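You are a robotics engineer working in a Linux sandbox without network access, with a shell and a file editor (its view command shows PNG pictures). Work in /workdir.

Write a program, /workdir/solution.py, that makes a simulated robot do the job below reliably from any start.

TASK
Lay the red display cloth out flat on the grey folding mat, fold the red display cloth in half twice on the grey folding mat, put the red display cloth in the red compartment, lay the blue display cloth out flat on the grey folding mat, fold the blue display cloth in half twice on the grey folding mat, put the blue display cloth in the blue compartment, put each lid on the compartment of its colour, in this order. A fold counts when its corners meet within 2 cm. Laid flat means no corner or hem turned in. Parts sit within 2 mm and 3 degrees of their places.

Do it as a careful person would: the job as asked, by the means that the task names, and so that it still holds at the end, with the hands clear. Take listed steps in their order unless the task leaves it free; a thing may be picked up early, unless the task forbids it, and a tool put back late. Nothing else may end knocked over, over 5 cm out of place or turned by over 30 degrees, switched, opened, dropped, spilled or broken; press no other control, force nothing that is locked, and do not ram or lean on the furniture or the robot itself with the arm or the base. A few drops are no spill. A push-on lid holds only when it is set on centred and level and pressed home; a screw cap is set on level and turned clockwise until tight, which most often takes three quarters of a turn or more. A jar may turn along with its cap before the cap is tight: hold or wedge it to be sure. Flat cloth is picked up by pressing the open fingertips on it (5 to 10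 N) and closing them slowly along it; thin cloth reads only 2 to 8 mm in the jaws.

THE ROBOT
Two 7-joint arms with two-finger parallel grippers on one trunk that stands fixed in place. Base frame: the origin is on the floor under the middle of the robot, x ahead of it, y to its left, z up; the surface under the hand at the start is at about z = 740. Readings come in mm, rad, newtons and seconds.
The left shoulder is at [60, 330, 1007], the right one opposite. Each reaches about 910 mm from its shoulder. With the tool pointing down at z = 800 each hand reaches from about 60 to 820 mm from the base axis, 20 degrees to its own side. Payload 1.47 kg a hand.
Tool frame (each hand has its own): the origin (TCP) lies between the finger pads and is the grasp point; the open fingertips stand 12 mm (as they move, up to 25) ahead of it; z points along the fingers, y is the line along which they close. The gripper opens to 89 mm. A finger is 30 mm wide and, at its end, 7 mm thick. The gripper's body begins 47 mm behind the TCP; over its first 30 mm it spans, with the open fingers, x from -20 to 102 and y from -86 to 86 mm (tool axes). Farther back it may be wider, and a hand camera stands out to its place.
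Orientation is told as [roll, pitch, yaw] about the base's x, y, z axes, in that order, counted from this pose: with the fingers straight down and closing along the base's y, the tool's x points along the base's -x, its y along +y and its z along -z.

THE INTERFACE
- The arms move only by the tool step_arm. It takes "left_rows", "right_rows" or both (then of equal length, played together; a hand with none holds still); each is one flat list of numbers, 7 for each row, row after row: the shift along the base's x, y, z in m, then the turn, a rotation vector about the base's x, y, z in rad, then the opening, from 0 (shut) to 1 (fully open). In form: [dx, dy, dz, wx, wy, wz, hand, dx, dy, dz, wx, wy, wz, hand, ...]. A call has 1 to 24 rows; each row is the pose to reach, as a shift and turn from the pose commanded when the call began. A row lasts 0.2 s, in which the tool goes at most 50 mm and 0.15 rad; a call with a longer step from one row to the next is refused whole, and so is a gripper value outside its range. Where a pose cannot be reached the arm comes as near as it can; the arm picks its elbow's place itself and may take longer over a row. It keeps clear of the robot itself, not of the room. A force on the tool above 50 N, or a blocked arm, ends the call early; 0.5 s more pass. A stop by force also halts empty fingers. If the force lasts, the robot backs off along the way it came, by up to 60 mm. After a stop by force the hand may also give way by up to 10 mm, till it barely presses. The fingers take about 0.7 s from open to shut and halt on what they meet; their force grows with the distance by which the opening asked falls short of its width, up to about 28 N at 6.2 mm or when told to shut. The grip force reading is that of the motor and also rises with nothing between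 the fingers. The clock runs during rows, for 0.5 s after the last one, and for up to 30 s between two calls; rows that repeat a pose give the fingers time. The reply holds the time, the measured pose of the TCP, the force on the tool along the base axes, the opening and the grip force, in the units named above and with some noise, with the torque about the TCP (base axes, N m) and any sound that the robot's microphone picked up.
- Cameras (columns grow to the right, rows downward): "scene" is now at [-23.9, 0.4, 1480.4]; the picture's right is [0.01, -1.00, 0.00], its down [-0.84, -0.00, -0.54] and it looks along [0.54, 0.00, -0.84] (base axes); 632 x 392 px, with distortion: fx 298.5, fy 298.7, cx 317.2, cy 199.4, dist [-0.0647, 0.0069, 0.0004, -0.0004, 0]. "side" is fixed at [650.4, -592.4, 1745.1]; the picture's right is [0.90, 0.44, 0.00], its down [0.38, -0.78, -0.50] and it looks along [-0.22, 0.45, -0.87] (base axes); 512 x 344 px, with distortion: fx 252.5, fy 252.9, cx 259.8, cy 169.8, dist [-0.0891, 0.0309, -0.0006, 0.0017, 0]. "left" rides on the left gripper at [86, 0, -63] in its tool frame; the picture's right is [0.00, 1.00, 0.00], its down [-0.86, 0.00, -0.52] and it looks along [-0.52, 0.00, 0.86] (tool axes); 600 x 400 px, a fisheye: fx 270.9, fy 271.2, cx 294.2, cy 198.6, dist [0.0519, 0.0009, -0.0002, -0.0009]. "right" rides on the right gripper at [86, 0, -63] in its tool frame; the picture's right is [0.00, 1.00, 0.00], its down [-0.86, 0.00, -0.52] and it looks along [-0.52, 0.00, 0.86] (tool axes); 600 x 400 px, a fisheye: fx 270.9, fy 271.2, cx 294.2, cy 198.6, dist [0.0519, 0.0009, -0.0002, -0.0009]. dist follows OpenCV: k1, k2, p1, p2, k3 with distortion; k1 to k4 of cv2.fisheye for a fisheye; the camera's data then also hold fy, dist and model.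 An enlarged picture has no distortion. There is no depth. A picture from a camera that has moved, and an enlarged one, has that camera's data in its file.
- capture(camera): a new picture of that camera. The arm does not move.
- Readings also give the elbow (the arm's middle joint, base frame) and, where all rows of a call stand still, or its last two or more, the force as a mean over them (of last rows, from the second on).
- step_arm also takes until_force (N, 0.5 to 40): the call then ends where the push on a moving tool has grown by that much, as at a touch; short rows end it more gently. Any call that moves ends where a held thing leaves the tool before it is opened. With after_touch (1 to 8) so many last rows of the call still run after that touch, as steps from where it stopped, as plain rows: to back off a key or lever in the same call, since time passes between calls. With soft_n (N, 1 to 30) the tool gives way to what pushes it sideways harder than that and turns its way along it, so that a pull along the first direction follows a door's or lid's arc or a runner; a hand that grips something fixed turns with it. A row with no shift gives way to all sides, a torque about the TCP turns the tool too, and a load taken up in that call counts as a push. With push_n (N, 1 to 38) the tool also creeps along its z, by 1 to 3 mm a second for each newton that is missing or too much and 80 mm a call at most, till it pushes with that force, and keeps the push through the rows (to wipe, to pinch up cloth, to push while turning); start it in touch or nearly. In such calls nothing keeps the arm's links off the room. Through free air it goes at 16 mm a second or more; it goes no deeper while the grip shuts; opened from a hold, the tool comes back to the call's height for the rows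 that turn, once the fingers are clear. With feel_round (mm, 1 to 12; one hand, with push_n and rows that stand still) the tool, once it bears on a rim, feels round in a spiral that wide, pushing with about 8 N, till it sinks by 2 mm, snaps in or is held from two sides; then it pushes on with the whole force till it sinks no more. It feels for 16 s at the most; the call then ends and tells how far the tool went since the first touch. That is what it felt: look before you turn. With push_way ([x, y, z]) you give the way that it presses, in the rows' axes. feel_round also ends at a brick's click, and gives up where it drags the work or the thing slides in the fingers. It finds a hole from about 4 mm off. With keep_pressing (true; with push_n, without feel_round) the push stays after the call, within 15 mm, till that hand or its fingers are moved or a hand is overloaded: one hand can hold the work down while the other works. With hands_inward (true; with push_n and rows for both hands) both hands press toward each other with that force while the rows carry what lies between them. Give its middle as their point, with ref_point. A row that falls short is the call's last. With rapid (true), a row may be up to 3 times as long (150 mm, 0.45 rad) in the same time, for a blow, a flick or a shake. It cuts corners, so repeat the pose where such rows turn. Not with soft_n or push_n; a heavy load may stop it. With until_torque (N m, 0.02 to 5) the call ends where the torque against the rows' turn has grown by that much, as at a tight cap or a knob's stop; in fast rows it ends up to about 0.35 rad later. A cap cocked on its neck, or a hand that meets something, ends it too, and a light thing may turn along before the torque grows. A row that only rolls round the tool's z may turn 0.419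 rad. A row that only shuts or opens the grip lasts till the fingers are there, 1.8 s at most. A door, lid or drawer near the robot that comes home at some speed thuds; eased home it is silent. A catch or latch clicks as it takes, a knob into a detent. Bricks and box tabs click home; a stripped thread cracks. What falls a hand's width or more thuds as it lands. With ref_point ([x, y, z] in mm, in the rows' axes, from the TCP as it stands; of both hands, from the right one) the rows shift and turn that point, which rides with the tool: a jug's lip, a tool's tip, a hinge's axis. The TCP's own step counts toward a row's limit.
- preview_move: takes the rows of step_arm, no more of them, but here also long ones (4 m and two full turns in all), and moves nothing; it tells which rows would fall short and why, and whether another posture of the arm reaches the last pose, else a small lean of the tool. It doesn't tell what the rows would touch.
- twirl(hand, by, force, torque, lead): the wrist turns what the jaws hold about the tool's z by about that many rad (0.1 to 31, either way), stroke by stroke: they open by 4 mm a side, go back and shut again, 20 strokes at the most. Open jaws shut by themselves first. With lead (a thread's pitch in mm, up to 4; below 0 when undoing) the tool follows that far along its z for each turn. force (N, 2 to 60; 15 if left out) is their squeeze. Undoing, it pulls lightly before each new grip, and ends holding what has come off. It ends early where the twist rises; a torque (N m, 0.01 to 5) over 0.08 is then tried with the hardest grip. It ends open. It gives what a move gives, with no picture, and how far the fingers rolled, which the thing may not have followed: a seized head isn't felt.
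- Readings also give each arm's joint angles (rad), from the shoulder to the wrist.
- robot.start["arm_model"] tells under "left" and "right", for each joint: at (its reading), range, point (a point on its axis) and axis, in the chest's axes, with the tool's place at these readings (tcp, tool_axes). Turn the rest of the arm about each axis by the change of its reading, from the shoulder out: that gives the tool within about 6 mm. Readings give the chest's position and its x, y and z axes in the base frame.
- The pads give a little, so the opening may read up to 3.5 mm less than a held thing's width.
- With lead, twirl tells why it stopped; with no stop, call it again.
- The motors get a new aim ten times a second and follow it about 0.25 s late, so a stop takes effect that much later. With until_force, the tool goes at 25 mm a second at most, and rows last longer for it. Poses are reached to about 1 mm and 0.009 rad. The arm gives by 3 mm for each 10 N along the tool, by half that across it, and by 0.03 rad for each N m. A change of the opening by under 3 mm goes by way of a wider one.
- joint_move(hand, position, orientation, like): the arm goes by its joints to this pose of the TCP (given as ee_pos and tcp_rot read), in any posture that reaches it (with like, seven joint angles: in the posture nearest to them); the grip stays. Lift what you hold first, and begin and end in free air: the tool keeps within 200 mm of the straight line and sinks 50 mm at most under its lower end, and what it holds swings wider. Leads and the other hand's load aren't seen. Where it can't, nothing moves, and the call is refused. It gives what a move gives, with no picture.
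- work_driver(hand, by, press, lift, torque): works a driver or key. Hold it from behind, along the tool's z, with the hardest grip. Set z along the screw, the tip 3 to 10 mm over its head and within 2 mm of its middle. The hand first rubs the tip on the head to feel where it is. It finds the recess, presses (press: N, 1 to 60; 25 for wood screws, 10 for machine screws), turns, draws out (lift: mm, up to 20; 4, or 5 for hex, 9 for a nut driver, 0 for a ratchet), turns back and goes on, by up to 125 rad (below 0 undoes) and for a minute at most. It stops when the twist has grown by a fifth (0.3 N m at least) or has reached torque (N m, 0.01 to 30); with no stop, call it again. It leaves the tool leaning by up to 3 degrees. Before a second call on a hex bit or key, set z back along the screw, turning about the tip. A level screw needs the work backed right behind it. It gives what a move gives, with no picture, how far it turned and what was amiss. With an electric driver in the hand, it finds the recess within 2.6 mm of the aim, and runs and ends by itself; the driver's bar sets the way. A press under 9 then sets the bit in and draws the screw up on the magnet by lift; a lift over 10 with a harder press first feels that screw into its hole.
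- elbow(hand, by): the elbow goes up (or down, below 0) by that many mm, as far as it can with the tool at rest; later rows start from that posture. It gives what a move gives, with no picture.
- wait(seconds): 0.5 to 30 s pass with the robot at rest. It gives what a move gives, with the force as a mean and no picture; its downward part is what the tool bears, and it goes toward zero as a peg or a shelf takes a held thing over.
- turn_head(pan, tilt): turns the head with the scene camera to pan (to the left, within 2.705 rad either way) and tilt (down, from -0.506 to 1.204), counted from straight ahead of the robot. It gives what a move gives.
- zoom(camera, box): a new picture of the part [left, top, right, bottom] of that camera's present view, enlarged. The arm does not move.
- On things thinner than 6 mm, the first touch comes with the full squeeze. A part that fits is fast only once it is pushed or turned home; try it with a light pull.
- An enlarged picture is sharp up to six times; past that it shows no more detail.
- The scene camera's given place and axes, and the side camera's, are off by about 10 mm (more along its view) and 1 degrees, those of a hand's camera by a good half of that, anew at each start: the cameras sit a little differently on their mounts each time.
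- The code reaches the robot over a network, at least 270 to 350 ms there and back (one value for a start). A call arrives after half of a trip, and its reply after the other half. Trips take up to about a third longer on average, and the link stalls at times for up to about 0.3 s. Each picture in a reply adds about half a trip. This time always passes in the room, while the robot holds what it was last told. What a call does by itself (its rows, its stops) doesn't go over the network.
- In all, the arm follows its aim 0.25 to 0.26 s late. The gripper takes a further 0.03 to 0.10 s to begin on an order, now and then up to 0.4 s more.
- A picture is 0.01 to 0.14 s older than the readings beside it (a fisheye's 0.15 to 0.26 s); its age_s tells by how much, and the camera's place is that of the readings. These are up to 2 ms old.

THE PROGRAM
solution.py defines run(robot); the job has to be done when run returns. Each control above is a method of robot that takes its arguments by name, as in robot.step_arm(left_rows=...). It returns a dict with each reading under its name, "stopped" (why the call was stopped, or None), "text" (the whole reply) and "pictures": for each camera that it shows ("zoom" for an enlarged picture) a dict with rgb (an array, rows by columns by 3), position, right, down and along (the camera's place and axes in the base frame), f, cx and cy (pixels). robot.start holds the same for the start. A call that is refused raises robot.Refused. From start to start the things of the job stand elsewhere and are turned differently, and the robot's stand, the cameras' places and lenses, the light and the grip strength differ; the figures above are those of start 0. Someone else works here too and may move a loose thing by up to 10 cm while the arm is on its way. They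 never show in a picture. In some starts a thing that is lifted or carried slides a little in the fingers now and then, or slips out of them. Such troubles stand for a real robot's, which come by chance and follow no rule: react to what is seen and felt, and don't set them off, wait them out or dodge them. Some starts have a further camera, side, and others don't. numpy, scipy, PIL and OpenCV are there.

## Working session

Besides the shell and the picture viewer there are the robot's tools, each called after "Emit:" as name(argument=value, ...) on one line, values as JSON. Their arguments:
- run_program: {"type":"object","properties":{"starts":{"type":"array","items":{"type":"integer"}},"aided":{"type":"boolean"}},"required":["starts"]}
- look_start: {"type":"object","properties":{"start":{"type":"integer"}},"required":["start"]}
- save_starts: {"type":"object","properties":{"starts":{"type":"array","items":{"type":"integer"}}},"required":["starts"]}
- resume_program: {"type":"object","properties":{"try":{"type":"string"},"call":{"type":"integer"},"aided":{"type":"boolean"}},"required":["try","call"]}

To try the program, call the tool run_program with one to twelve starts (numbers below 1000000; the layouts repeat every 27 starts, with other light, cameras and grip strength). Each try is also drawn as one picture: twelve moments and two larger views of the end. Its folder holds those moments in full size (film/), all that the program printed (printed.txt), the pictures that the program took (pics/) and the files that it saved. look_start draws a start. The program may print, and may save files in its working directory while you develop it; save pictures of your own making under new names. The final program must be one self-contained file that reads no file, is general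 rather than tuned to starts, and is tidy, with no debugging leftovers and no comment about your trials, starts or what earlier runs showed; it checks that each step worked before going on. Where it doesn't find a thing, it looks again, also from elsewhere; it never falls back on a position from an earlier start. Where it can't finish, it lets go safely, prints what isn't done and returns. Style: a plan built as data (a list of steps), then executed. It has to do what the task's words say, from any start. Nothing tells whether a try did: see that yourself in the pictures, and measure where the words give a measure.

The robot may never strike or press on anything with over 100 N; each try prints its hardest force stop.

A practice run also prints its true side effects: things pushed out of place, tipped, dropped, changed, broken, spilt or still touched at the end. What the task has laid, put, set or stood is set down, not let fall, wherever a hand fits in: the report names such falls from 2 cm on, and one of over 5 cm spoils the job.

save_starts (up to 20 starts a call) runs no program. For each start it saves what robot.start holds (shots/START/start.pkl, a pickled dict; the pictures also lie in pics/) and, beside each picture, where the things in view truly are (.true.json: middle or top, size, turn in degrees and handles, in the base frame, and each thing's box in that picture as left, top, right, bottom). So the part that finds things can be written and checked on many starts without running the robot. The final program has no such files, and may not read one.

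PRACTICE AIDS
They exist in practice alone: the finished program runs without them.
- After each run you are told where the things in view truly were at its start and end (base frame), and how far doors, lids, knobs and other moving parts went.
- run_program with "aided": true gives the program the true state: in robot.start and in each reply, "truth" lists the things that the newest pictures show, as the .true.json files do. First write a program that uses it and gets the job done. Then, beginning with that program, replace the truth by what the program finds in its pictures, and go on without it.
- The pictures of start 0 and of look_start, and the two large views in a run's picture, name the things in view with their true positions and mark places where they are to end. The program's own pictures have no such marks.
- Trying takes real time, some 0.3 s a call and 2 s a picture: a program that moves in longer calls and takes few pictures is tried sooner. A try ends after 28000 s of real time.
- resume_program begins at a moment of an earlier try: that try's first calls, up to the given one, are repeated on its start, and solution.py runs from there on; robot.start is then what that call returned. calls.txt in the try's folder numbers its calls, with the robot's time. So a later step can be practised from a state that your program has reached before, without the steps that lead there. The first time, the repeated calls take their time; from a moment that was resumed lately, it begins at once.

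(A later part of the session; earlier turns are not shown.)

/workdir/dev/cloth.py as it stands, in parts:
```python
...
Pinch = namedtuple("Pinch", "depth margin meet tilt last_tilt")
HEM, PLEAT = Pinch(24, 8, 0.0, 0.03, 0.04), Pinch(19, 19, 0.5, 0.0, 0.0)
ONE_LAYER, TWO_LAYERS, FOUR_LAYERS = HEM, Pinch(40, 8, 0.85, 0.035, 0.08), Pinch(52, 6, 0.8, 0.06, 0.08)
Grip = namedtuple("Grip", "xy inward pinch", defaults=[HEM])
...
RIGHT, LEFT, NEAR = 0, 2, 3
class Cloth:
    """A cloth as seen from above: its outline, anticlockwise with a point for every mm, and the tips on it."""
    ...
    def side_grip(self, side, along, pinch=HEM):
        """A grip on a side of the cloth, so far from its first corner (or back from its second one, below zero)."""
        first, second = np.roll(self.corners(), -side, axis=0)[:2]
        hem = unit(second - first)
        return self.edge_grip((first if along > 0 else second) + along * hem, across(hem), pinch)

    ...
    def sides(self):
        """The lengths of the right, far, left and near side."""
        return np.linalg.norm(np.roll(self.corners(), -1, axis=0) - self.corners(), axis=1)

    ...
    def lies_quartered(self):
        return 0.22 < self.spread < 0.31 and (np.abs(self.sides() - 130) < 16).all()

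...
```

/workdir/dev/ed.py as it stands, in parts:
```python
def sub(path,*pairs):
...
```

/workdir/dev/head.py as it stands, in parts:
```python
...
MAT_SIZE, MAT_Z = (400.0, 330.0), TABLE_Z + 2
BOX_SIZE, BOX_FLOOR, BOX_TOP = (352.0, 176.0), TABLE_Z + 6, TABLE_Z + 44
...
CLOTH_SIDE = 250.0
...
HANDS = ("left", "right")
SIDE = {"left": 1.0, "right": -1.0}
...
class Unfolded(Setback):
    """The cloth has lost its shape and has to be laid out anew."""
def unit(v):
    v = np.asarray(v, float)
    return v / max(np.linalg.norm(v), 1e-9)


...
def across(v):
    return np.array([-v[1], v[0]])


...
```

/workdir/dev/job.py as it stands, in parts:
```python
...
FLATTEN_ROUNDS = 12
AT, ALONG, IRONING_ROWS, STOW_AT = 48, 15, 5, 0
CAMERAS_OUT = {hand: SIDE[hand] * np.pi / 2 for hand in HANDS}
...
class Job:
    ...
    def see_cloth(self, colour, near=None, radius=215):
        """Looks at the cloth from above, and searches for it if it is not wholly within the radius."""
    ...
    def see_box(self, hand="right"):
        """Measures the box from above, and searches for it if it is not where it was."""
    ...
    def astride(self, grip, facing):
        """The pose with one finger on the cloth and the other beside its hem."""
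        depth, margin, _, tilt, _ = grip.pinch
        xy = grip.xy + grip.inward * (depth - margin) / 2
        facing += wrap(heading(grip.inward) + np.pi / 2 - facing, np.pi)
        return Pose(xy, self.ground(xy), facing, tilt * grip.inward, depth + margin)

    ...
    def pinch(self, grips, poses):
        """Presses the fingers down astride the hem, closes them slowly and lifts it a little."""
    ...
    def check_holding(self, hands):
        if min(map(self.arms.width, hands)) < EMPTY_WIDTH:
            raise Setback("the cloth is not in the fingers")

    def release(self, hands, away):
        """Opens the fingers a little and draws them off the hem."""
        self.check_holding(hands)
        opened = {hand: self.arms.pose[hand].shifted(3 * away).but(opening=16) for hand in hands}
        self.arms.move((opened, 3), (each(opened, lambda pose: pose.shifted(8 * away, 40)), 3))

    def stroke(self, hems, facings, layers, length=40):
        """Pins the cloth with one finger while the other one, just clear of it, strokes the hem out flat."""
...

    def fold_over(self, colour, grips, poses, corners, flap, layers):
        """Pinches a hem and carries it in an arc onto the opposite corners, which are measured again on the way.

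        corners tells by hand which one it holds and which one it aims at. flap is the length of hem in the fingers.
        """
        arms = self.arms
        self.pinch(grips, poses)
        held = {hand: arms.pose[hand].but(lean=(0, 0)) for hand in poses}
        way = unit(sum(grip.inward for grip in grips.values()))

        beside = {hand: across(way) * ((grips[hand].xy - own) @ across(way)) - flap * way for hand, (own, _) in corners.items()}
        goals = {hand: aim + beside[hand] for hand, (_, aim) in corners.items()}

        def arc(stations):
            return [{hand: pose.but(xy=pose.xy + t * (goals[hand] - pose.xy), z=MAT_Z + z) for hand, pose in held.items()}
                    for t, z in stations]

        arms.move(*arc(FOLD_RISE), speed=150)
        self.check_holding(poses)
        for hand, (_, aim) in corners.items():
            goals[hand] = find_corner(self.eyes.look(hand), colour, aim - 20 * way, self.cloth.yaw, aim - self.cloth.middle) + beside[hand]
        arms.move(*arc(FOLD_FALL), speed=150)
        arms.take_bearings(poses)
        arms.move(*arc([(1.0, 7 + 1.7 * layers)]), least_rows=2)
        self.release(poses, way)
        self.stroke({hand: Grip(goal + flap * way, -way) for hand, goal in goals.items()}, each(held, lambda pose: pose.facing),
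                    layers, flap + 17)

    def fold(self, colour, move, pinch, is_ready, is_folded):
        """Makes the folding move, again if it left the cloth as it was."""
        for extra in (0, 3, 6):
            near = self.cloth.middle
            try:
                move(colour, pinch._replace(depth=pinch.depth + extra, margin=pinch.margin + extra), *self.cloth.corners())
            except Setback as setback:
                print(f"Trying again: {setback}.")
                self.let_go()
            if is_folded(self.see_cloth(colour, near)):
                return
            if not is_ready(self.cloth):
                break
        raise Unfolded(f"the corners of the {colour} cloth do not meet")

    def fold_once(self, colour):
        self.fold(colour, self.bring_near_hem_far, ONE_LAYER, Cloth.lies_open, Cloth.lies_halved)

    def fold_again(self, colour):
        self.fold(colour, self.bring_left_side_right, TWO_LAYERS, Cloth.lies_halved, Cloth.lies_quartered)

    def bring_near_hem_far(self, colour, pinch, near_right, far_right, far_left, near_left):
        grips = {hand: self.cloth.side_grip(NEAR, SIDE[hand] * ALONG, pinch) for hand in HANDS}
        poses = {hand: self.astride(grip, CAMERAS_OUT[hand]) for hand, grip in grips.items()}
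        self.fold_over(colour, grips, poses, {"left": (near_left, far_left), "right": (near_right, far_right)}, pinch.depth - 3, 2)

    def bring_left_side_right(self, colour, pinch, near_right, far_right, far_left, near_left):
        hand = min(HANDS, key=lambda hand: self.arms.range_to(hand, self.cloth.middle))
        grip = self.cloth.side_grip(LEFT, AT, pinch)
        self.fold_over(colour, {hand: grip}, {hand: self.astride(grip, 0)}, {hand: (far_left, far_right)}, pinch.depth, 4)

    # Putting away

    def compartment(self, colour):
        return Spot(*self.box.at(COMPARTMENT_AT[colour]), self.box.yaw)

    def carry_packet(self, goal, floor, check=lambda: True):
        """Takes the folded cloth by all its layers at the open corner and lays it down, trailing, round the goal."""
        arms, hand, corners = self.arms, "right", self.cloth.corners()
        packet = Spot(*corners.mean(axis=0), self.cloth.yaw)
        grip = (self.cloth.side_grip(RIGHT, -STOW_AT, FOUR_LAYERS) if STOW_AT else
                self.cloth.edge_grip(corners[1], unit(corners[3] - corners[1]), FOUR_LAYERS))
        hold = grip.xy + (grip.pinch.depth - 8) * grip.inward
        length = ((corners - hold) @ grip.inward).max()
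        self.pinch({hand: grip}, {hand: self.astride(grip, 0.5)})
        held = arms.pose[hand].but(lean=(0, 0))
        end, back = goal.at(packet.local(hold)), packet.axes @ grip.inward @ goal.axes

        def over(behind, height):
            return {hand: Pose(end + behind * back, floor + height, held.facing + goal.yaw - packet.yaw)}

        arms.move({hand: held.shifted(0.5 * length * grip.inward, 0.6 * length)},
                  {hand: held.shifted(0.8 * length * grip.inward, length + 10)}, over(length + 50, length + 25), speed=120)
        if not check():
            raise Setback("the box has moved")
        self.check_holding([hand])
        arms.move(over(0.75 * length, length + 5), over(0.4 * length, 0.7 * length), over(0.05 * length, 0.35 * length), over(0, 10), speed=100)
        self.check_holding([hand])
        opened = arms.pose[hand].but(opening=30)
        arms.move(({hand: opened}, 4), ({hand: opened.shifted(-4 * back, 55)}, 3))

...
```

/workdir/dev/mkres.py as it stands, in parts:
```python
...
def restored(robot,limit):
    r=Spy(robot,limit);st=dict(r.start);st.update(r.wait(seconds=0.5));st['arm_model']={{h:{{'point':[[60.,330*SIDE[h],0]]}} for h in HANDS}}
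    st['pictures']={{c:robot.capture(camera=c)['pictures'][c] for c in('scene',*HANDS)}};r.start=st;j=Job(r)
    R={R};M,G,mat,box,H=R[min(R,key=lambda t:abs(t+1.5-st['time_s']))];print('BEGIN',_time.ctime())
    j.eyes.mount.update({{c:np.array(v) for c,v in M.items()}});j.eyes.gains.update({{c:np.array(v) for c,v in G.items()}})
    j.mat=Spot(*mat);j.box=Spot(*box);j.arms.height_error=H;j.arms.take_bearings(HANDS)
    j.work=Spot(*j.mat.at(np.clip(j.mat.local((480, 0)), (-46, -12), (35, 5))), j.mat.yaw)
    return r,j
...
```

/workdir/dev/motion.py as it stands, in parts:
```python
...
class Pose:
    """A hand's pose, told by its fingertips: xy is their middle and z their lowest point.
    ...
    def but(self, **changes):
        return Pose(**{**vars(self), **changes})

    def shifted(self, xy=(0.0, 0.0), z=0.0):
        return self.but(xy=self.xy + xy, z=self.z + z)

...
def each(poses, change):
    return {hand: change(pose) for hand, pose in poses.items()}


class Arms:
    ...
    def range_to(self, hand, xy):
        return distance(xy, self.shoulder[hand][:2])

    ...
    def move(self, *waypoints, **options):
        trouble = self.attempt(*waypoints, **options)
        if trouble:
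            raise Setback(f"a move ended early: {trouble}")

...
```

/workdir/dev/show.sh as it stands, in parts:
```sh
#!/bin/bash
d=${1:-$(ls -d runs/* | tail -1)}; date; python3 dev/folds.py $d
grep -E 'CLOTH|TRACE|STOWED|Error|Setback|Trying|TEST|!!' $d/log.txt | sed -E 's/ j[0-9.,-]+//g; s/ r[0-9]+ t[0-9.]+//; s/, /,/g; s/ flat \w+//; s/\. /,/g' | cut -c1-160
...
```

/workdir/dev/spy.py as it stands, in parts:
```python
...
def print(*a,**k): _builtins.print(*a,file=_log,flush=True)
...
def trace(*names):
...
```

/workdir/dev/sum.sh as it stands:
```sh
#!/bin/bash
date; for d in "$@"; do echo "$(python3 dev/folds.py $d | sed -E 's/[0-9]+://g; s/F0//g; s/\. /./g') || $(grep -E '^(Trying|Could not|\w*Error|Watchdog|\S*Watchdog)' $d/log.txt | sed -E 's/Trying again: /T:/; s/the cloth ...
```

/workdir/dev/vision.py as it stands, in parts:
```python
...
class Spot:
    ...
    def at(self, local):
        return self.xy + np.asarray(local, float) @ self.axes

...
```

Emit:
run_program(starts=[36,37,38,39,40,41,42,43,44,45,46,47], aided=true)

```text
start 36: the program ran to its end; ended at 653 s after 215 calls; force stops 0; side effects: display cloth blue is still touched; picture: runs/026_start36/film.png
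truly, at the start (base frame, mm): red display cloth middle [417.0, 254.0, 755.0], its own corners [[449.0, 237.0, 741.0], [437.0, 177.0, 758.0], [389.0, 124.0, 743.0], [356.0, 360.0, 743.0]], 34% lying open; grey folding mat top [490.0, -14.0, 742.0], turned -90.0 degrees; red compartment top [387.0, -297.0, 746.0], turned -90.0 degrees; blue display cloth middle [643.0, 305.0, 761.0], its own corners [[624.0, 321.0, 742.0], [636.0, 374.0, 752.0], [738.0, 352.0, 741.0], [569.0, 344.0, 741.0]], 22% lying open; blue compartment top [563.0, -297.0, 746.0], turned -90.0 degrees; red box lid middle [639.0, -571.0, 756.0], turned -20.0 degrees; blue box lid middle [406.0, -557.0, 756.0], turned -89.0 degrees; cloth box middle [475.0, -297.0, 762.0], turned -90.0 degrees
truly, at the end (base frame, mm): red display cloth middle [389.0, -300.0, 753.0], its own corners [[441.0, -327.0, 785.0], [439.0, -348.0, 770.0], [454.0, -327.0, 762.0], [421.0, -348.0, 748.0]], 25% lying open; grey folding mat top [490.0, -14.0, 742.0], turned -90.0 degrees; red compartment top [387.0, -297.0, 746.0], turned -90.0 degrees; blue display cloth middle [562.0, -16.0, 748.0], its own corners [[631.0, -131.0, 745.0], [630.0, -134.0, 750.0], [611.0, 89.0, 784.0], [598.0, 101.0, 760.0]], 45% lying open; blue compartment top [563.0, -297.0, 746.0], turned -90.0 degrees; red box lid middle [639.0, -571.0, 756.0], turned -20.0 degrees; blue box lid middle [406.0, -557.0, 756.0], turned -89.0 degrees; cloth box middle [475.0, -297.0, 762.0], turned -90.0 degrees

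start 37: the program ran to its end; ended at 721 s after 273 calls; force stops 0; side effects: none; picture: runs/026_start37/film.png
truly, at the start (base frame, mm): red display cloth middle [549.0, 368.0, 761.0], its own corners [[581.0, 349.0, 742.0], [617.0, 303.0, 763.0], [580.0, 278.0, 741.0], [485.0, 436.0, 741.0]], 24% lying open; grey folding mat top [640.0, 86.0, 742.0], turned -90.0 degrees; red compartment top [537.0, -197.0, 746.0], turned -90.0 degrees; blue display cloth middle [738.0, 389.0, 758.0], its own corners [[718.0, 401.0, 741.0], [737.0, 468.0, 758.0], [784.0, 467.0, 741.0], [662.0, 401.0, 741.0]], 22% lying open; blue compartment top [713.0, -197.0, 746.0], turned -90.0 degrees; red box lid middle [789.0, -476.0, 756.0], turned 94.0 degrees; blue box lid middle [559.0, -432.0, 756.0], turned -129.0 degrees; cloth box middle [625.0, -197.0, 762.0], turned -90.0 degrees
truly, at the end (base frame, mm): red display cloth middle [562.0, -138.0, 760.0], its own corners [[596.0, -243.0, 764.0], [582.0, -251.0, 747.0], [632.0, -108.0, 746.0], [635.0, -100.0, 742.0]], 38% lying open; grey folding mat top [640.0, 86.0, 742.0], turned -90.0 degrees; red compartment top [537.0, -197.0, 746.0], turned -90.0 degrees; blue display cloth middle [738.0, 389.0, 758.0], its own corners [[718.0, 401.0, 741.0], [737.0, 468.0, 758.0], [784.0, 467.0, 741.0], [662.0, 401.0, 741.0]], 22% lying open; blue compartment top [713.0, -197.0, 746.0], turned -90.0 degrees; red box lid middle [789.0, -476.0, 756.0], turned 94.0 degrees; blue box lid middle [559.0, -432.0, 756.0], turned -129.0 degrees; cloth box middle [625.0, -197.0, 762.0], turned -90.0 degrees

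start 38: the program ran to its end; ended at 660 s after 213 calls; force stops 0; side effects: display cloth red is still touched; picture: runs/026_start38/film.png
truly, at the start (base frame, mm): red display cloth middle [580.0, 381.0, 758.0], its own corners [[613.0, 343.0, 741.0], [596.0, 282.0, 759.0], [541.0, 285.0, 750.0], [571.0, 484.0, 741.0]], 28% lying open; grey folding mat top [640.0, 86.0, 742.0], turned -90.0 degrees; red compartment top [537.0, -197.0, 746.0], turned -90.0 degrees; blue display cloth middle [735.0, 377.0, 758.0], its own corners [[705.0, 400.0, 741.0], [723.0, 464.0, 761.0], [770.0, 482.0, 741.0], [707.0, 312.0, 779.0]], 23% lying open; blue compartment top [713.0, -197.0, 746.0], turned -90.0 degrees; red box lid middle [812.0, -427.0, 756.0], turned 150.0 degrees; blue box lid middle [563.0, -413.0, 756.0], turned -87.0 degrees; cloth box middle [625.0, -197.0, 762.0], turned -90.0 degrees
truly, at the end (base frame, mm): red display cloth middle [569.0, 98.0, 755.0], its own corners [[557.0, 193.0, 760.0], [618.0, 20.0, 748.0], [624.0, 158.0, 759.0], [549.0, 195.0, 747.0]], 33% lying open; grey folding mat top [640.0, 86.0, 742.0], turned -90.0 degrees; red compartment top [537.0, -197.0, 746.0], turned -90.0 degrees; blue display cloth middle [735.0, 377.0, 758.0], its own corners [[705.0, 400.0, 741.0], [723.0, 464.0, 761.0], [770.0, 482.0, 741.0], [707.0, 312.0, 779.0]], 23% lying open; blue compartment top [713.0, -197.0, 746.0], turned -90.0 degrees; red box lid middle [812.0, -427.0, 756.0], turned 150.0 degrees; blue box lid middle [563.0, -413.0, 756.0], turned -87.0 degrees; cloth box middle [625.0, -197.0, 762.0], turned -90.0 degrees

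start 39: the program ran to its end; ended at 656 s after 221 calls; force stops 0; side effects: none; picture: runs/026_start39/film.png
truly, at the start (base frame, mm): red display cloth middle [513.0, 293.0, 756.0], its own corners [[529.0, 293.0, 742.0], [522.0, 239.0, 741.0], [473.0, 188.0, 741.0], [581.0, 354.0, 760.0]], 28% lying open; grey folding mat top [540.0, -14.0, 742.0], turned -90.0 degrees; red compartment top [437.0, -297.0, 746.0], turned -90.0 degrees; blue display cloth middle [613.0, 294.0, 760.0], its own corners [[590.0, 311.0, 741.0], [587.0, 373.0, 762.0], [635.0, 382.0, 741.0], [531.0, 275.0, 768.0]], 23% lying open; blue compartment top [613.0, -297.0, 746.0], turned -90.0 degrees; red box lid middle [723.0, -538.0, 756.0], turned -145.0 degrees; blue box lid middle [469.0, -505.0, 756.0], turned -87.0 degrees; cloth box middle [525.0, -297.0, 762.0], turned -90.0 degrees
truly, at the end (base frame, mm): red display cloth middle [499.0, -20.0, 744.0], its own corners [[378.0, 115.0, 743.0], [379.0, -125.0, 757.0], [619.0, -153.0, 745.0], [603.0, 74.0, 743.0]], 98% lying open; grey folding mat top [540.0, -14.0, 742.0], turned -90.0 degrees; red compartment top [437.0, -297.0, 746.0], turned -90.0 degrees; blue display cloth middle [551.0, 287.0, 753.0], its own corners [[553.0, 230.0, 741.0], [486.0, 134.0, 745.0], [581.0, 266.0, 741.0], [624.0, 433.0, 749.0]], 34% lying open; blue compartment top [613.0, -297.0, 746.0], turned -90.0 degrees; red box lid middle [723.0, -538.0, 756.0], turned -145.0 degrees; blue box lid middle [469.0, -505.0, 756.0], turned -87.0 degrees; cloth box middle [525.0, -297.0, 762.0], turned -90.0 degrees

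start 40: the program ran to its end; ended at 648 s after 212 calls; force stops 0; side effects: display cloth blue is still touched; picture: runs/026_start40/film.png
truly, at the start (base frame, mm): red display cloth middle [338.0, 441.0, 758.0], its own corners [[365.0, 408.0, 742.0], [362.0, 349.0, 763.0], [269.0, 352.0, 741.0], [387.0, 505.0, 770.0]], 25% lying open; grey folding mat top [440.0, 86.0, 742.0], turned -90.0 degrees; red compartment top [337.0, -197.0, 746.0], turned -90.0 degrees; blue display cloth middle [533.0, 361.0, 759.0], its own corners [[490.0, 377.0, 741.0], [500.0, 443.0, 751.0], [633.0, 409.0, 741.0], [497.0, 300.0, 772.0]], 25% lying open; blue compartment top [513.0, -197.0, 746.0], turned -90.0 degrees; red box lid middle [588.0, -450.0, 756.0], turned -158.0 degrees; blue box lid middle [343.0, -453.0, 756.0], turned -101.0 degrees; cloth box middle [425.0, -197.0, 762.0], turned -90.0 degrees
truly, at the end (base frame, mm): red display cloth middle [340.0, -197.0, 753.0], its own corners [[391.0, -253.0, 747.0], [376.0, -239.0, 747.0], [390.0, -244.0, 778.0], [377.0, -258.0, 757.0]], 25% lying open; grey folding mat top [440.0, 86.0, 742.0], turned -90.0 degrees; red compartment top [337.0, -197.0, 746.0], turned -90.0 degrees; blue display cloth middle [410.0, 18.0, 747.0], its own corners [[290.0, 127.0, 761.0], [346.0, -95.0, 777.0], [550.0, -91.0, 750.0], [513.0, 152.0, 753.0]], 88% lying open; blue compartment top [513.0, -197.0, 746.0], turned -90.0 degrees; red box lid middle [588.0, -450.0, 756.0], turned -158.0 degrees; blue box lid middle [343.0, -453.0, 756.0], turned -101.0 degrees; cloth box middle [425.0, -197.0, 762.0], turned -90.0 degrees

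start 41: the program ran to its end; ended at 689 s after 214 calls; force stops 0; side effects: display cloth red is still touched; picture: runs/026_start41/film.png
truly, at the start (base frame, mm): red display cloth middle [364.0, 158.0, 758.0], its own corners [[410.0, 174.0, 743.0], [441.0, 124.0, 753.0], [321.0, 41.0, 744.0], [348.0, 232.0, 761.0]], 27% lying open; grey folding mat top [440.0, -114.0, 742.0], turned -90.0 degrees; red compartment top [337.0, -397.0, 746.0], turned -90.0 degrees; blue display cloth middle [606.0, 197.0, 759.0], its own corners [[587.0, 214.0, 742.0], [613.0, 260.0, 742.0], [709.0, 243.0, 743.0], [636.0, 126.0, 741.0]], 22% lying open; blue compartment top [513.0, -397.0, 746.0], turned -90.0 degrees; red box lid middle [589.0, -642.0, 756.0], turned -169.0 degrees; blue box lid middle [351.0, -633.0, 756.0], turned -167.0 degrees; cloth box middle [425.0, -397.0, 762.0], turned -90.0 degrees
truly, at the end (base frame, mm): red display cloth middle [473.0, -107.0, 996.0], its own corners [[473.0, 88.0, 1030.0], [471.0, -106.0, 888.0], [476.0, -302.0, 1032.0], [467.0, -100.0, 915.0]], 15% lying open; grey folding mat top [440.0, -114.0, 742.0], turned -90.0 degrees; red compartment top [337.0, -397.0, 746.0], turned -90.0 degrees; blue display cloth middle [606.0, 197.0, 759.0], its own corners [[587.0, 214.0, 742.0], [613.0, 260.0, 742.0], [709.0, 243.0, 743.0], [636.0, 126.0, 741.0]], 22% lying open; blue compartment top [513.0, -397.0, 746.0], turned -90.0 degrees; red box lid middle [589.0, -642.0, 756.0], turned -169.0 degrees; blue box lid middle [351.0, -633.0, 756.0], turned -167.0 degrees; cloth box middle [425.0, -397.0, 762.0], turned -90.0 degrees

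start 42: the program ran to its end; ended at 658 s after 191 calls; force stops 0; side effects: display cloth red is still touched; picture: runs/026_start42/film.png
truly, at the start (base frame, mm): red display cloth middle [397.0, 218.0, 761.0], its own corners [[424.0, 197.0, 742.0], [425.0, 138.0, 756.0], [377.0, 118.0, 741.0], [437.0, 291.0, 757.0]], 20% lying open; grey folding mat top [490.0, -114.0, 742.0], turned -90.0 degrees; red compartment top [387.0, -397.0, 746.0], turned -90.0 degrees; blue display cloth middle [642.0, 162.0, 759.0], its own corners [[616.0, 171.0, 741.0], [613.0, 230.0, 754.0], [667.0, 276.0, 741.0], [570.0, 146.0, 741.0]], 22% lying open; blue compartment top [563.0, -397.0, 746.0], turned -90.0 degrees; red box lid middle [649.0, -645.0, 756.0], turned 65.0 degrees; blue box lid middle [427.0, -663.0, 756.0], turned -87.0 degrees
truly, at the end (base frame, mm): red display cloth middle [472.0, -94.0, 752.0], its own corners [[484.0, -98.0, 743.0], [480.0, 11.0, 756.0], [482.0, -117.0, 770.0], [444.0, -192.0, 767.0]], 34% lying open; grey folding mat top [490.0, -114.0, 742.0], turned -90.0 degrees; red compartment top [387.0, -397.0, 746.0], turned -90.0 degrees; blue display cloth middle [642.0, 162.0, 759.0], its own corners [[616.0, 171.0, 741.0], [613.0, 230.0, 754.0], [667.0, 276.0, 741.0], [570.0, 146.0, 741.0]], 22% lying open; blue compartment top [563.0, -397.0, 746.0], turned -90.0 degrees; red box lid middle [649.0, -645.0, 756.0], turned 65.0 degrees; blue box lid middle [427.0, -663.0, 756.0], turned -87.0 degrees; cloth box middle [475.0, -397.0, 762.0], turned -90.0 degrees

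start 43: the program ran to its end; ended at 667 s after 212 calls; force stops 0; side effects: display cloth blue is still touched; picture: runs/026_start43/film.png
truly, at the start (base frame, mm): red display cloth middle [462.0, 241.0, 759.0], its own corners [[509.0, 236.0, 741.0], [540.0, 183.0, 757.0], [453.0, 124.0, 741.0], [427.0, 334.0, 741.0]], 28% lying open; grey folding mat top [590.0, -64.0, 742.0], turned -90.0 degrees; red compartment top [487.0, -347.0, 746.0], turned -90.0 degrees; blue display cloth middle [649.0, 244.0, 758.0], its own corners [[614.0, 265.0, 742.0], [635.0, 327.0, 758.0], [721.0, 331.0, 745.0], [661.0, 171.0, 741.0]], 26% lying open; blue compartment top [663.0, -347.0, 746.0], turned -90.0 degrees; red box lid middle [779.0, -602.0, 756.0], turned 19.0 degrees; blue box lid middle [484.0, -591.0, 756.0], turned -32.0 degrees; cloth box middle [575.0, -347.0, 762.0], turned -90.0 degrees
truly, at the end (base frame, mm): red display cloth middle [488.0, -343.0, 752.0], its own corners [[543.0, -404.0, 769.0], [525.0, -398.0, 749.0], [545.0, -382.0, 768.0], [531.0, -398.0, 769.0]], 26% lying open; grey folding mat top [590.0, -64.0, 742.0], turned -90.0 degrees; red compartment top [487.0, -347.0, 746.0], turned -90.0 degrees; blue display cloth middle [481.0, -80.0, 748.0], its own corners [[521.0, -48.0, 743.0], [415.0, 75.0, 747.0], [585.0, -31.0, 743.0], [482.0, -196.0, 743.0]], 43% lying open; blue compartment top [663.0, -347.0, 746.0], turned -90.0 degrees; red box lid middle [779.0, -602.0, 756.0], turned 19.0 degrees; blue box lid middle [484.0, -591.0, 756.0], turned -32.0 degrees; cloth box middle [575.0, -347.0, 762.0], turned -90.0 degrees

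start 44: the program ran to its end; ended at 670 s after 238 calls; force stops 0; side effects: display cloth red is still touched; picture: runs/026_start44/film.png
truly, at the start (base frame, mm): red display cloth middle [357.0, 250.0, 757.0], its own corners [[415.0, 264.0, 743.0], [439.0, 208.0, 741.0], [390.0, 131.0, 761.0], [260.0, 303.0, 741.0]], 37% lying open; grey folding mat top [490.0, -14.0, 742.0], turned -90.0 degrees; red compartment top [387.0, -297.0, 746.0], turned -90.0 degrees; blue display cloth middle [639.0, 256.0, 759.0], its own corners [[607.0, 273.0, 741.0], [618.0, 333.0, 754.0], [672.0, 357.0, 763.0], [559.0, 261.0, 741.0]], 25% lying open; blue compartment top [563.0, -297.0, 746.0], turned -90.0 degrees; red box lid middle [736.0, -549.0, 756.0], turned 4.0 degrees; blue box lid middle [399.0, -511.0, 756.0], turned 92.0 degrees; cloth box middle [475.0, -297.0, 762.0], turned -90.0 degrees
truly, at the end (base frame, mm): red display cloth middle [548.0, -74.0, 750.0], its own corners [[582.0, -104.0, 778.0], [608.0, -127.0, 759.0], [615.0, -129.0, 743.0], [593.0, -80.0, 756.0]], 23% lying open; grey folding mat top [490.0, -14.0, 742.0], turned -90.0 degrees; red compartment top [387.0, -297.0, 746.0], turned -90.0 degrees; blue display cloth middle [639.0, 256.0, 759.0], its own corners [[607.0, 273.0, 741.0], [618.0, 333.0, 754.0], [672.0, 357.0, 763.0], [559.0, 261.0, 741.0]], 25% lying open; blue compartment top [563.0, -297.0, 746.0], turned -90.0 degrees; red box lid middle [736.0, -549.0, 756.0], turned 4.0 degrees; blue box lid middle [399.0, -511.0, 756.0], turned 92.0 degrees; cloth box middle [475.0, -297.0, 762.0], turned -90.0 degrees

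start 45: the program ran to its end; ended at 618 s after 197 calls; force stops 0; side effects: display cloth red is still touched; picture: runs/026_start45/film.png
truly, at the start (base frame, mm): red display cloth middle [462.0, 351.0, 759.0], its own corners [[506.0, 355.0, 741.0], [528.0, 284.0, 757.0], [473.0, 246.0, 745.0], [397.0, 425.0, 741.0]], 26% lying open; grey folding mat top [540.0, 86.0, 742.0], turned -90.0 degrees; red compartment top [437.0, -197.0, 746.0], turned -90.0 degrees; blue display cloth middle [688.0, 412.0, 762.0], its own corners [[668.0, 452.0, 743.0], [703.0, 501.0, 751.0], [792.0, 429.0, 746.0], [609.0, 372.0, 741.0]], 24% lying open; blue compartment top [613.0, -197.0, 746.0], turned -90.0 degrees; red box lid middle [737.0, -422.0, 756.0], turned 176.0 degrees; blue box lid middle [501.0, -450.0, 756.0], turned 88.0 degrees; cloth box middle [525.0, -197.0, 762.0], turned -90.0 degrees
truly, at the end (base frame, mm): red display cloth middle [495.0, 123.0, 751.0], its own corners [[555.0, 160.0, 750.0], [437.0, 263.0, 741.0], [585.0, 196.0, 743.0], [517.0, -41.0, 752.0]], 52% lying open; grey folding mat top [540.0, 86.0, 742.0], turned -90.0 degrees; red compartment top [437.0, -197.0, 746.0], turned -90.0 degrees; blue display cloth middle [688.0, 412.0, 762.0], its own corners [[668.0, 452.0, 743.0], [703.0, 501.0, 751.0], [792.0, 429.0, 746.0], [609.0, 372.0, 741.0]], 24% lying open; blue compartment top [613.0, -197.0, 746.0], turned -90.0 degrees; red box lid middle [737.0, -422.0, 756.0], turned 176.0 degrees; blue box lid middle [501.0, -450.0, 756.0], turned 88.0 degrees; cloth box middle [525.0, -197.0, 762.0], turned -90.0 degrees

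start 46: the program ran to its end; ended at 693 s after 236 calls; force stops 0; side effects: display cloth red is still touched; picture: runs/026_start46/film.png
truly, at the start (base frame, mm): red display cloth middle [352.0, 232.0, 758.0], its own corners [[381.0, 215.0, 742.0], [377.0, 164.0, 747.0], [293.0, 129.0, 741.0], [340.0, 291.0, 759.0]], 22% lying open; grey folding mat top [440.0, -114.0, 742.0], turned -90.0 degrees; red compartment top [337.0, -397.0, 746.0], turned -90.0 degrees; blue display cloth middle [625.0, 154.0, 760.0], its own corners [[588.0, 179.0, 741.0], [611.0, 235.0, 750.0], [668.0, 257.0, 745.0], [571.0, 105.0, 779.0]], 22% lying open; blue compartment top [513.0, -397.0, 746.0], turned -90.0 degrees; red box lid middle [528.0, -625.0, 756.0], turned -89.0 degrees; blue box lid middle [318.0, -595.0, 756.0], turned -95.0 degrees; cloth box middle [425.0, -397.0, 762.0], turned -90.0 degrees
truly, at the end (base frame, mm): red display cloth middle [431.0, -80.0, 753.0], its own corners [[402.0, -95.0, 743.0], [365.0, 61.0, 741.0], [417.0, -116.0, 743.0], [417.0, -225.0, 755.0]], 38% lying open; grey folding mat top [440.0, -114.0, 742.0], turned -90.0 degrees; red compartment top [337.0, -397.0, 746.0], turned -90.0 degrees; blue display cloth middle [625.0, 154.0, 760.0], its own corners [[588.0, 179.0, 741.0], [611.0, 235.0, 750.0], [668.0, 257.0, 745.0], [571.0, 105.0, 779.0]], 22% lying open; blue compartment top [513.0, -397.0, 746.0], turned -90.0 degrees; red box lid middle [528.0, -625.0, 756.0], turned -89.0 degrees; blue box lid middle [318.0, -595.0, 756.0], turned -95.0 degrees; cloth box middle [425.0, -397.0, 762.0], turned -90.0 degrees

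start 47: the program ran to its end; ended at 536 s after 210 calls; force stops 0; side effects: none; picture: runs/026_start47/film.png
truly, at the start (base frame, mm): red display cloth middle [378.0, 362.0, 757.0], its own corners [[404.0, 332.0, 741.0], [395.0, 277.0, 752.0], [261.0, 318.0, 741.0], [452.0, 399.0, 754.0]], 27% lying open; grey folding mat top [490.0, 36.0, 742.0], turned -90.0 degrees; red compartment top [387.0, -247.0, 746.0], turned -90.0 degrees; blue display cloth middle [604.0, 343.0, 760.0], its own corners [[591.0, 357.0, 742.0], [611.0, 407.0, 752.0], [674.0, 432.0, 741.0], [534.0, 368.0, 741.0]], 21% lying open; blue compartment top [563.0, -247.0, 746.0], turned -90.0 degrees; red box lid middle [595.0, -493.0, 756.0], turned 100.0 degrees; blue box lid middle [389.0, -455.0, 756.0], turned -177.0 degrees; cloth box middle [475.0, -247.0, 762.0], turned -90.0 degrees
truly, at the end (base frame, mm): red display cloth middle [429.0, -50.0, 751.0], its own corners [[282.0, 35.0, 748.0], [528.0, 91.0, 749.0], [554.0, -158.0, 741.0], [337.0, -143.0, 789.0]], 83% lying open; grey folding mat top [490.0, 36.0, 742.0], turned -90.0 degrees; red compartment top [387.0, -247.0, 746.0], turned -90.0 degrees; blue display cloth middle [604.0, 343.0, 760.0], its own corners [[591.0, 357.0, 742.0], [611.0, 407.0, 752.0], [674.0, 432.0, 741.0], [534.0, 368.0, 741.0]], 21% lying open; blue compartment top [563.0, -247.0, 746.0], turned -90.0 degrees; red box lid middle [595.0, -493.0, 756.0], turned 100.0 degrees; blue box lid middle [389.0, -455.0, 756.0], turned -177.0 degrees; cloth box middle [475.0, -247.0, 762.0], turned -90.0 degrees
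```

```bash
cd /workdir; dev/sum.sh runs/026*; python3 dev/layers.py HQS runs/026*
```

```text
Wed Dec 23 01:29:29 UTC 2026
36 ....95 .96 .95 .97 H13,9m8 Q25/23D10 Q32/24S52 Q44/32D8 Q47/39box ......97 .97 H6,13m10 ||  1 <run_path>.Watchdog;
37 ......92 .95 .94 .95 .97 .97 .96 .96 .98 H17,11m8 Q26/26S52 Q29/28D8 Q31/26S34 . ||  1 T:miss.; 4 lay blue: the blue cloth is not to be seen as a whole.;
38 ......96 .96 H18,10m8 Q26/21D8 .......... ||  1 T:the hands would meet.; 1 put red: trial.; 1 <run_path>.Watchdog;
39 ............91 .97 .98 .....96 .97 .98 .99 .99 ||  1 lay red: miss.; 1 <run_path>.Watchdog;
40 .......92 .95 H19,11m10 Q18/17S52 Q29/16D8 Q38/26S34 Q34/21box .....96 .90 ||  1 T:miss.; 1 <run_path>.Watchdog;
41 ....95 ..95 .98 H5,7m10 Q32/27D8 Q32/27S34 Q34/24 Q34/24 ........ ||  1 put red: trial.; 1 T:miss.; 1 <run_path>.Watchdog;
42 ................... ||  1 T:miss.; 1 lay red: the red cloth does not come flat.; 1 T:miss.; 1 <run_path>.Watchdog;
43 .........95 .97 .97 .98 H8,8m10 Q18/15D10 Q29/17S52 Q40/23D8 Q32/26box ... ||  1 <run_path>.Watchdog;
44 ......94 .94 .98 .97 H18,16m8 Q27/27D8 Q41/35S34 ......92 .94 .96 .98 H11,19m10 ||  1 put red: trial.; 1 <run_path>.Watchdog;
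45 .................. ||  1 lay red: the red cloth does not come flat.; 1 <run_path>.Watchdog;
46 .....92 .95 .97 .97 H17,2m8 Q22/12D10 Q28/15S52 ............ ||  1 put red: trial.; 1 <run_path>.Watchdog;
47 .....96 .98 H2,2m8 Q21/21S52 .......92 ||  1 T:miss.; 1 put red: trial.; 4 lay red: the red cloth is not to be seen as a whole.;
 39:155 w2.9 L 8,167,1 (1) R -8,136,13 (3)
d20 36:212 w3.0/2.9 L 3,-6,12 (1) R 0,-3,8 (3)
d20 37:161 w3.0/2.9 L -5,-1,17 (1) R 4,10,15 (11)
d20 41:102 w2.4/2.9 L 3,-4,5 (5) R 6,4,6 (7)
d20 44:231 w7.6/2.2 L -1,0,12 (1) R -9,2,18 (1)
d36 38:104 w2.6/2.9 L 0,-6,10 (2) R 17,5,8 (3)
d36 46:110 w2.3/3.3 L -3,-5,17 (1) R -1,-2,8 (7)
h15 43:146 w2.1/1.6 L -8,2,5 (4) R -2,2,9 (1)
h15 47:92 w2.1/1.7 L 0,-1,3 (1) R -1,-1,5 (4)
h34 36:96 w2.3/1.8 L -11,2,8 (1) R -2,5,12 (5)
h34 40:112 w3.5/2.5 L 3,-10,5 (3) R 16,2,16 (6)
h34 44:117 w2.2/2.1 L 15,-4,5 (8) R 14,8,10 (1)
m10 40:125 w6.2 18/17 z1|17,-1,7|5,-7,11|7,-1,13
m10 41:115 w3.5 32/27 z6|7,4,1|-19,-2,18|3,10,18
m10 43:159 w3.5 18/15 z1|-2,0,6|-8,-7,16|0,6,15
m8 36:109 w4.8 25/23 z4|-3,-2,7|-14,-7,13|-2,13,22
m8 37:174 w3.7 26/26 z5|5,10,9|-5,-14,6|0,1,18
m8 38:117 w3.9 26/21 z2|18,5,7|14,-15,7|13,6,23
m8 44:130 w6.4 27/27 z1|15,6,9|8,-8,13|-11,-1,10
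m8 46:123 w4.4 22/12 z2|-2,-3,2|1,-12,2|-4,-4,22
m8 47:105 w4.8 21/21 z3|-2,-5,3|-3,-16,16|4,4,19
 41:146 w2.4 34/24>189/189 z5|31,-76,1|-45,97,1|-52,69,1
D10 36:119 w4.7 25/23>32/24 z1|13,-15,4|1,-24,22|10,-4,30
D10 43:169 w4.7 18/15>29/17 z1|10,-6,12|1,-12,25|3,5,29
D10 46:134 w4.4 22/12>28/15 z1|-2,-3,2|5,-14,1|3,-12,26
D8 36:139 w6.6 44/32>47/39 z2|33,21,16|18,0,24|20,21,39 BOX top785
D8 37:192 w4.7 29/28>31/26 z10|6,0,20|-17,-13,3|-7,-8,27
D8 38:128 w2.8 26/21>168/168 z3|-6,-145,3|0,-168,1|2,-156,19
D8 40:143 w6.3 29/16>38/26 z1|11,-9,5|5,-8,19|16,16,32
D8 41:124 w5.0 32/27>32/27 z3|-2,-1,5|-26,-8,19|-6,6,24
D8 43:189 w5.8 40/23>32/26 z3|18,-6,23|6,0,23|20,16,22 BOX top776
D8 44:140 w4.0 27/27>41/35 z2|-6,-26,8|-3,-35,23|-19,-26,14
S34 37:204 w8.9 31/26>160/160 z-4|-3,-8,0|-53,-151,1|-39,-143,18 BOX top791
S34 40:154 w6.3 38/26>34/21 z1|15,-14,1|1,-19,11|14,-5,32 BOX top778
S34 41:133 w4.7 32/27>34/24 z8|-2,2,10|-21,11,32|-1,22,24
S34 44:149 w7.4 41/35>91/89 z2|-33,-80,1|-30,-79,18|-51,-73,19
S52 36:128 w5.8 32/24>44/32 z1|25,6,5|11,-4,26|27,17,32
S52 37:183 w3.7 26/26>29/28 z6|4,5,7|-9,-20,1|2,-4,18
S52 40:134 w4.8 18/17>29/16 z1|12,-10,5|8,-9,21|14,1,26
S52 43:178 w7.1 29/17>40/23 z1|14,-3,25|7,3,37|15,18,34
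S52 46:143 w5.4 28/15>102/101 z6|-69,-61,1|-48,-80,1|-49,-88,22
S52 47:114 w4.0 21/21>77/75 z1|16,-66,1|24,-71,17|36,-50,17
```

```bash
cd /workdir; PACK=1 FIT=1 python3 dev/looks.py 160 12 runs/026_start42 runs/026_start45 runs/026_start47:114-200 runs/026_start39:0-130; cp pics/m.png pics/m2.png;  PACK=1 FIT=1 python3 dev/looks.py 192 10 $(cat pics/selQ.txt) $(cat pics/selS.txt)
```

```text
(no output)
```

View /workdir/pics/m2.png

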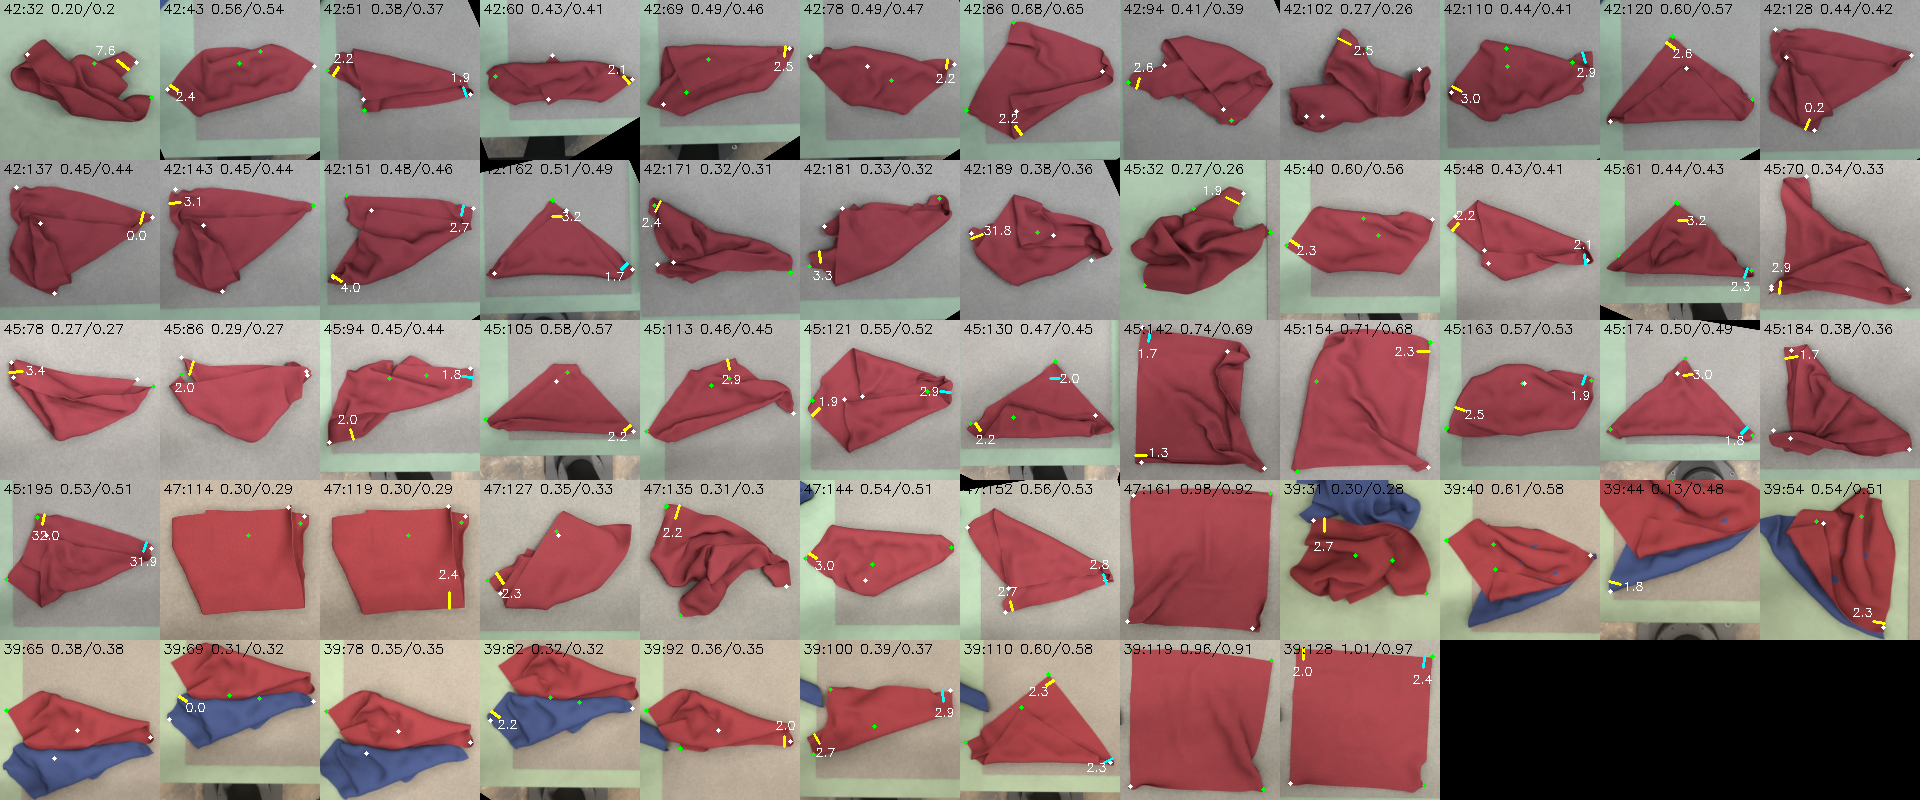

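View /workdir/pics/m.png

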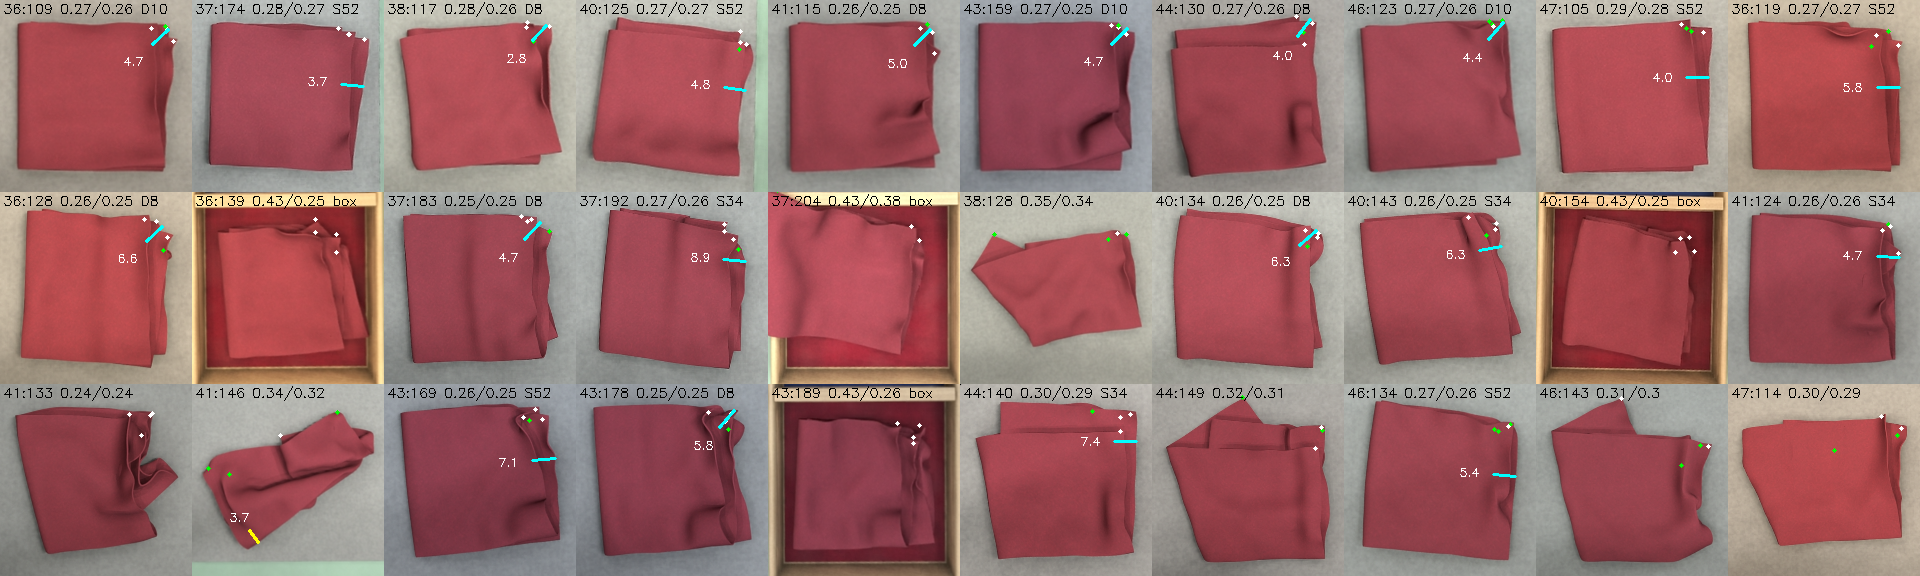

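```bash
cd /workdir; cp dev/job.py dev/job_026.py; cp dev/cloth.py dev/cloth_026.py; cd dev; python3 - <<'EOF'
from ed import sub
sub('job',('    def fold_over(self','    def fold(self'),'''    def trail(self, ends, way, floor, length, check=lambda: None):
        """Lifts a folded cloth by its crease till it hangs, and trails it down along the way till the hands are at their ends."""
        arms = self.arms

        def short_by(behind, height):
            return each(ends, lambda pose: pose.shifted(-behind * way).but(z=floor + height))

        arms.move({hand: arms.pose[hand].but(z=MAT_Z + length + 15, lean=(0, 0)) for hand in ends},
                  short_by(length + 45, length + 20), speed=100)
        check()
        self.check_holding(ends)
        arms.move(short_by(length + 20, length), short_by(30, 35), short_by(0, 10), speed=100)
        self.release(ends, way)

''',
('    def fold_once(self','    # Putting away'),'''    def fold_once(self, colour):
        self.fold(colour, self.halve, ONE_LAYER, Cloth.lies_open, Cloth.lies_halved)

    def fold_again(self, colour):
        self.fold(colour, self.quarter, TWO_LAYERS, Cloth.lies_halved, Cloth.lies_quartered)

    def halve(self, colour, pinch, near_right, far_right, far_left, near_left):
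        left, right = (near_left + far_left) / 2, (near_right + far_right) / 2
        crease = unit(left - right)
        grips = {hand: Grip((left + right) / 2 + SIDE[hand] * APART * crease, across(crease), pinch) for hand in HANDS}
        self.pinch(grips, {hand: self.astride(grip, CAMERAS_OUT[hand]) for hand, grip in grips.items()})
        way = -self.work.axes[0]
        ends = {hand: Pose(self.work.at((-45, SIDE[hand] * APART)), 0, self.work.yaw + CAMERAS_OUT[hand]) for hand in HANDS}
        self.trail(ends, way, MAT_Z, CLOTH_SIDE / 2 - pinch.depth)
        self.stroke({hand: Grip(pose.xy + pinch.depth * way, -way) for hand, pose in ends.items()}, CAMERAS_OUT, 2)

    def quarter(self, colour, pinch, near_right, far_right, far_left, near_left):
        hand = min(HANDS, key=lambda hand: self.arms.range_to(hand, self.cloth.middle))
        near, far = (near_left + near_right) / 2, (far_left + far_right) / 2
        crease = unit(far - near)
        grip = Grip(near + AT * crease, across(crease), pinch)
        self.pinch({hand: grip}, {hand: self.astride(grip, 0)})
        self.trail({hand: Pose(self.work.at((-10, -45)), 0, self.work.yaw)}, -self.work.axes[1], MAT_Z, CLOTH_SIDE / 2 - pinch.depth)

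''',
('    def carry_packet(self','    # Lids'),'''    def carry_packet(self, goal, floor, check=lambda: None):
        """Takes the folded cloth by its spine and trails it to the goal."""
        arms, hand = self.arms, "right"
        grip = self.cloth.side_grip(RIGHT, STOW_AT, FOUR_LAYERS)
        self.pinch({hand: grip}, {hand: self.astride(grip, 0)})
        length = self.cloth.sides()[1] - grip.pinch.depth
        end = np.array([STOW_AT - self.cloth.sides()[0] / 2, self.cloth.sides()[1] / 2 - length - 8])

        def over(behind, z):
            return {hand: Pose(goal.at(end + (0, behind)), z, goal.yaw)}

        arms.move(over(135, MAT_Z + 40), speed=100)
        check()
        self.check_holding([hand])
        arms.move(over(125, floor + 60), over(50, floor + 62), over(5, floor + 36), over(0, floor + 10), speed=100)
        self.release([hand], -goal.axes[1])

    def stow(self, colour):
        self.see_box()
        if not self.see_cloth(colour, self.cloth.middle, 130).lies_quartered():
            raise Unfolded(f"the {colour} cloth is no longer folded")
        self.carry_packet(self.compartment(colour), BOX_FLOOR, self.box_stands)
        self.cloth_outline.pop(colour)
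        self.see_box()

''','AT, ALONG, IRONING_ROWS, STOW_AT = 48, 15, 5, 0','AT, APART, IRONING_ROWS, STOW_AT = 56, 85, 5, 56')
sub('cloth','HEM, Pinch(40, 8, 0.85, 0.035, 0.08), Pinch(52, 6, 0.8, 0.06, 0.08)','PLEAT, PLEAT, Pinch(30, 8, 1.0, 0.03, 0.05)')
EOF
cd ..; sed -i 's/STOW_AT=0;j.stow(.red.);j.stow(.blue.);STOW_AT=40;//' dev/mock.py; python3 dev/mock.py | tail -3; python3 dev/mkres.py runs/023_start26:116 runs/018_start14:82 runs/010_start4:141
cat > dev/exp8.py <<'EOF'
trace('trail','carry_packet')
def run(robot):
    r,j=restored(robot,700)
    try:
        j.see_cloth('red',j.work.xy);j.fold_once('red');j.fold_again('red');j.stow('red');print('STOWED',r.truth['red display cloth'])
    except BaseException: print(_tb.format_exc())
EOF
sed -i 's/python3 dev\/folds.py $d$/python3 dev\/folds.py $d; rm -f pics\/m.png/' dev/show.sh; ./build.sh dev/spy.py dev/res.py dev/exp8.py
```

```text
(440, -114) ok 639
[ 619. -119.]Trying again: the hands would meet.
(540, -14) ok 636
[320.2, 227.5, 383.0]
```

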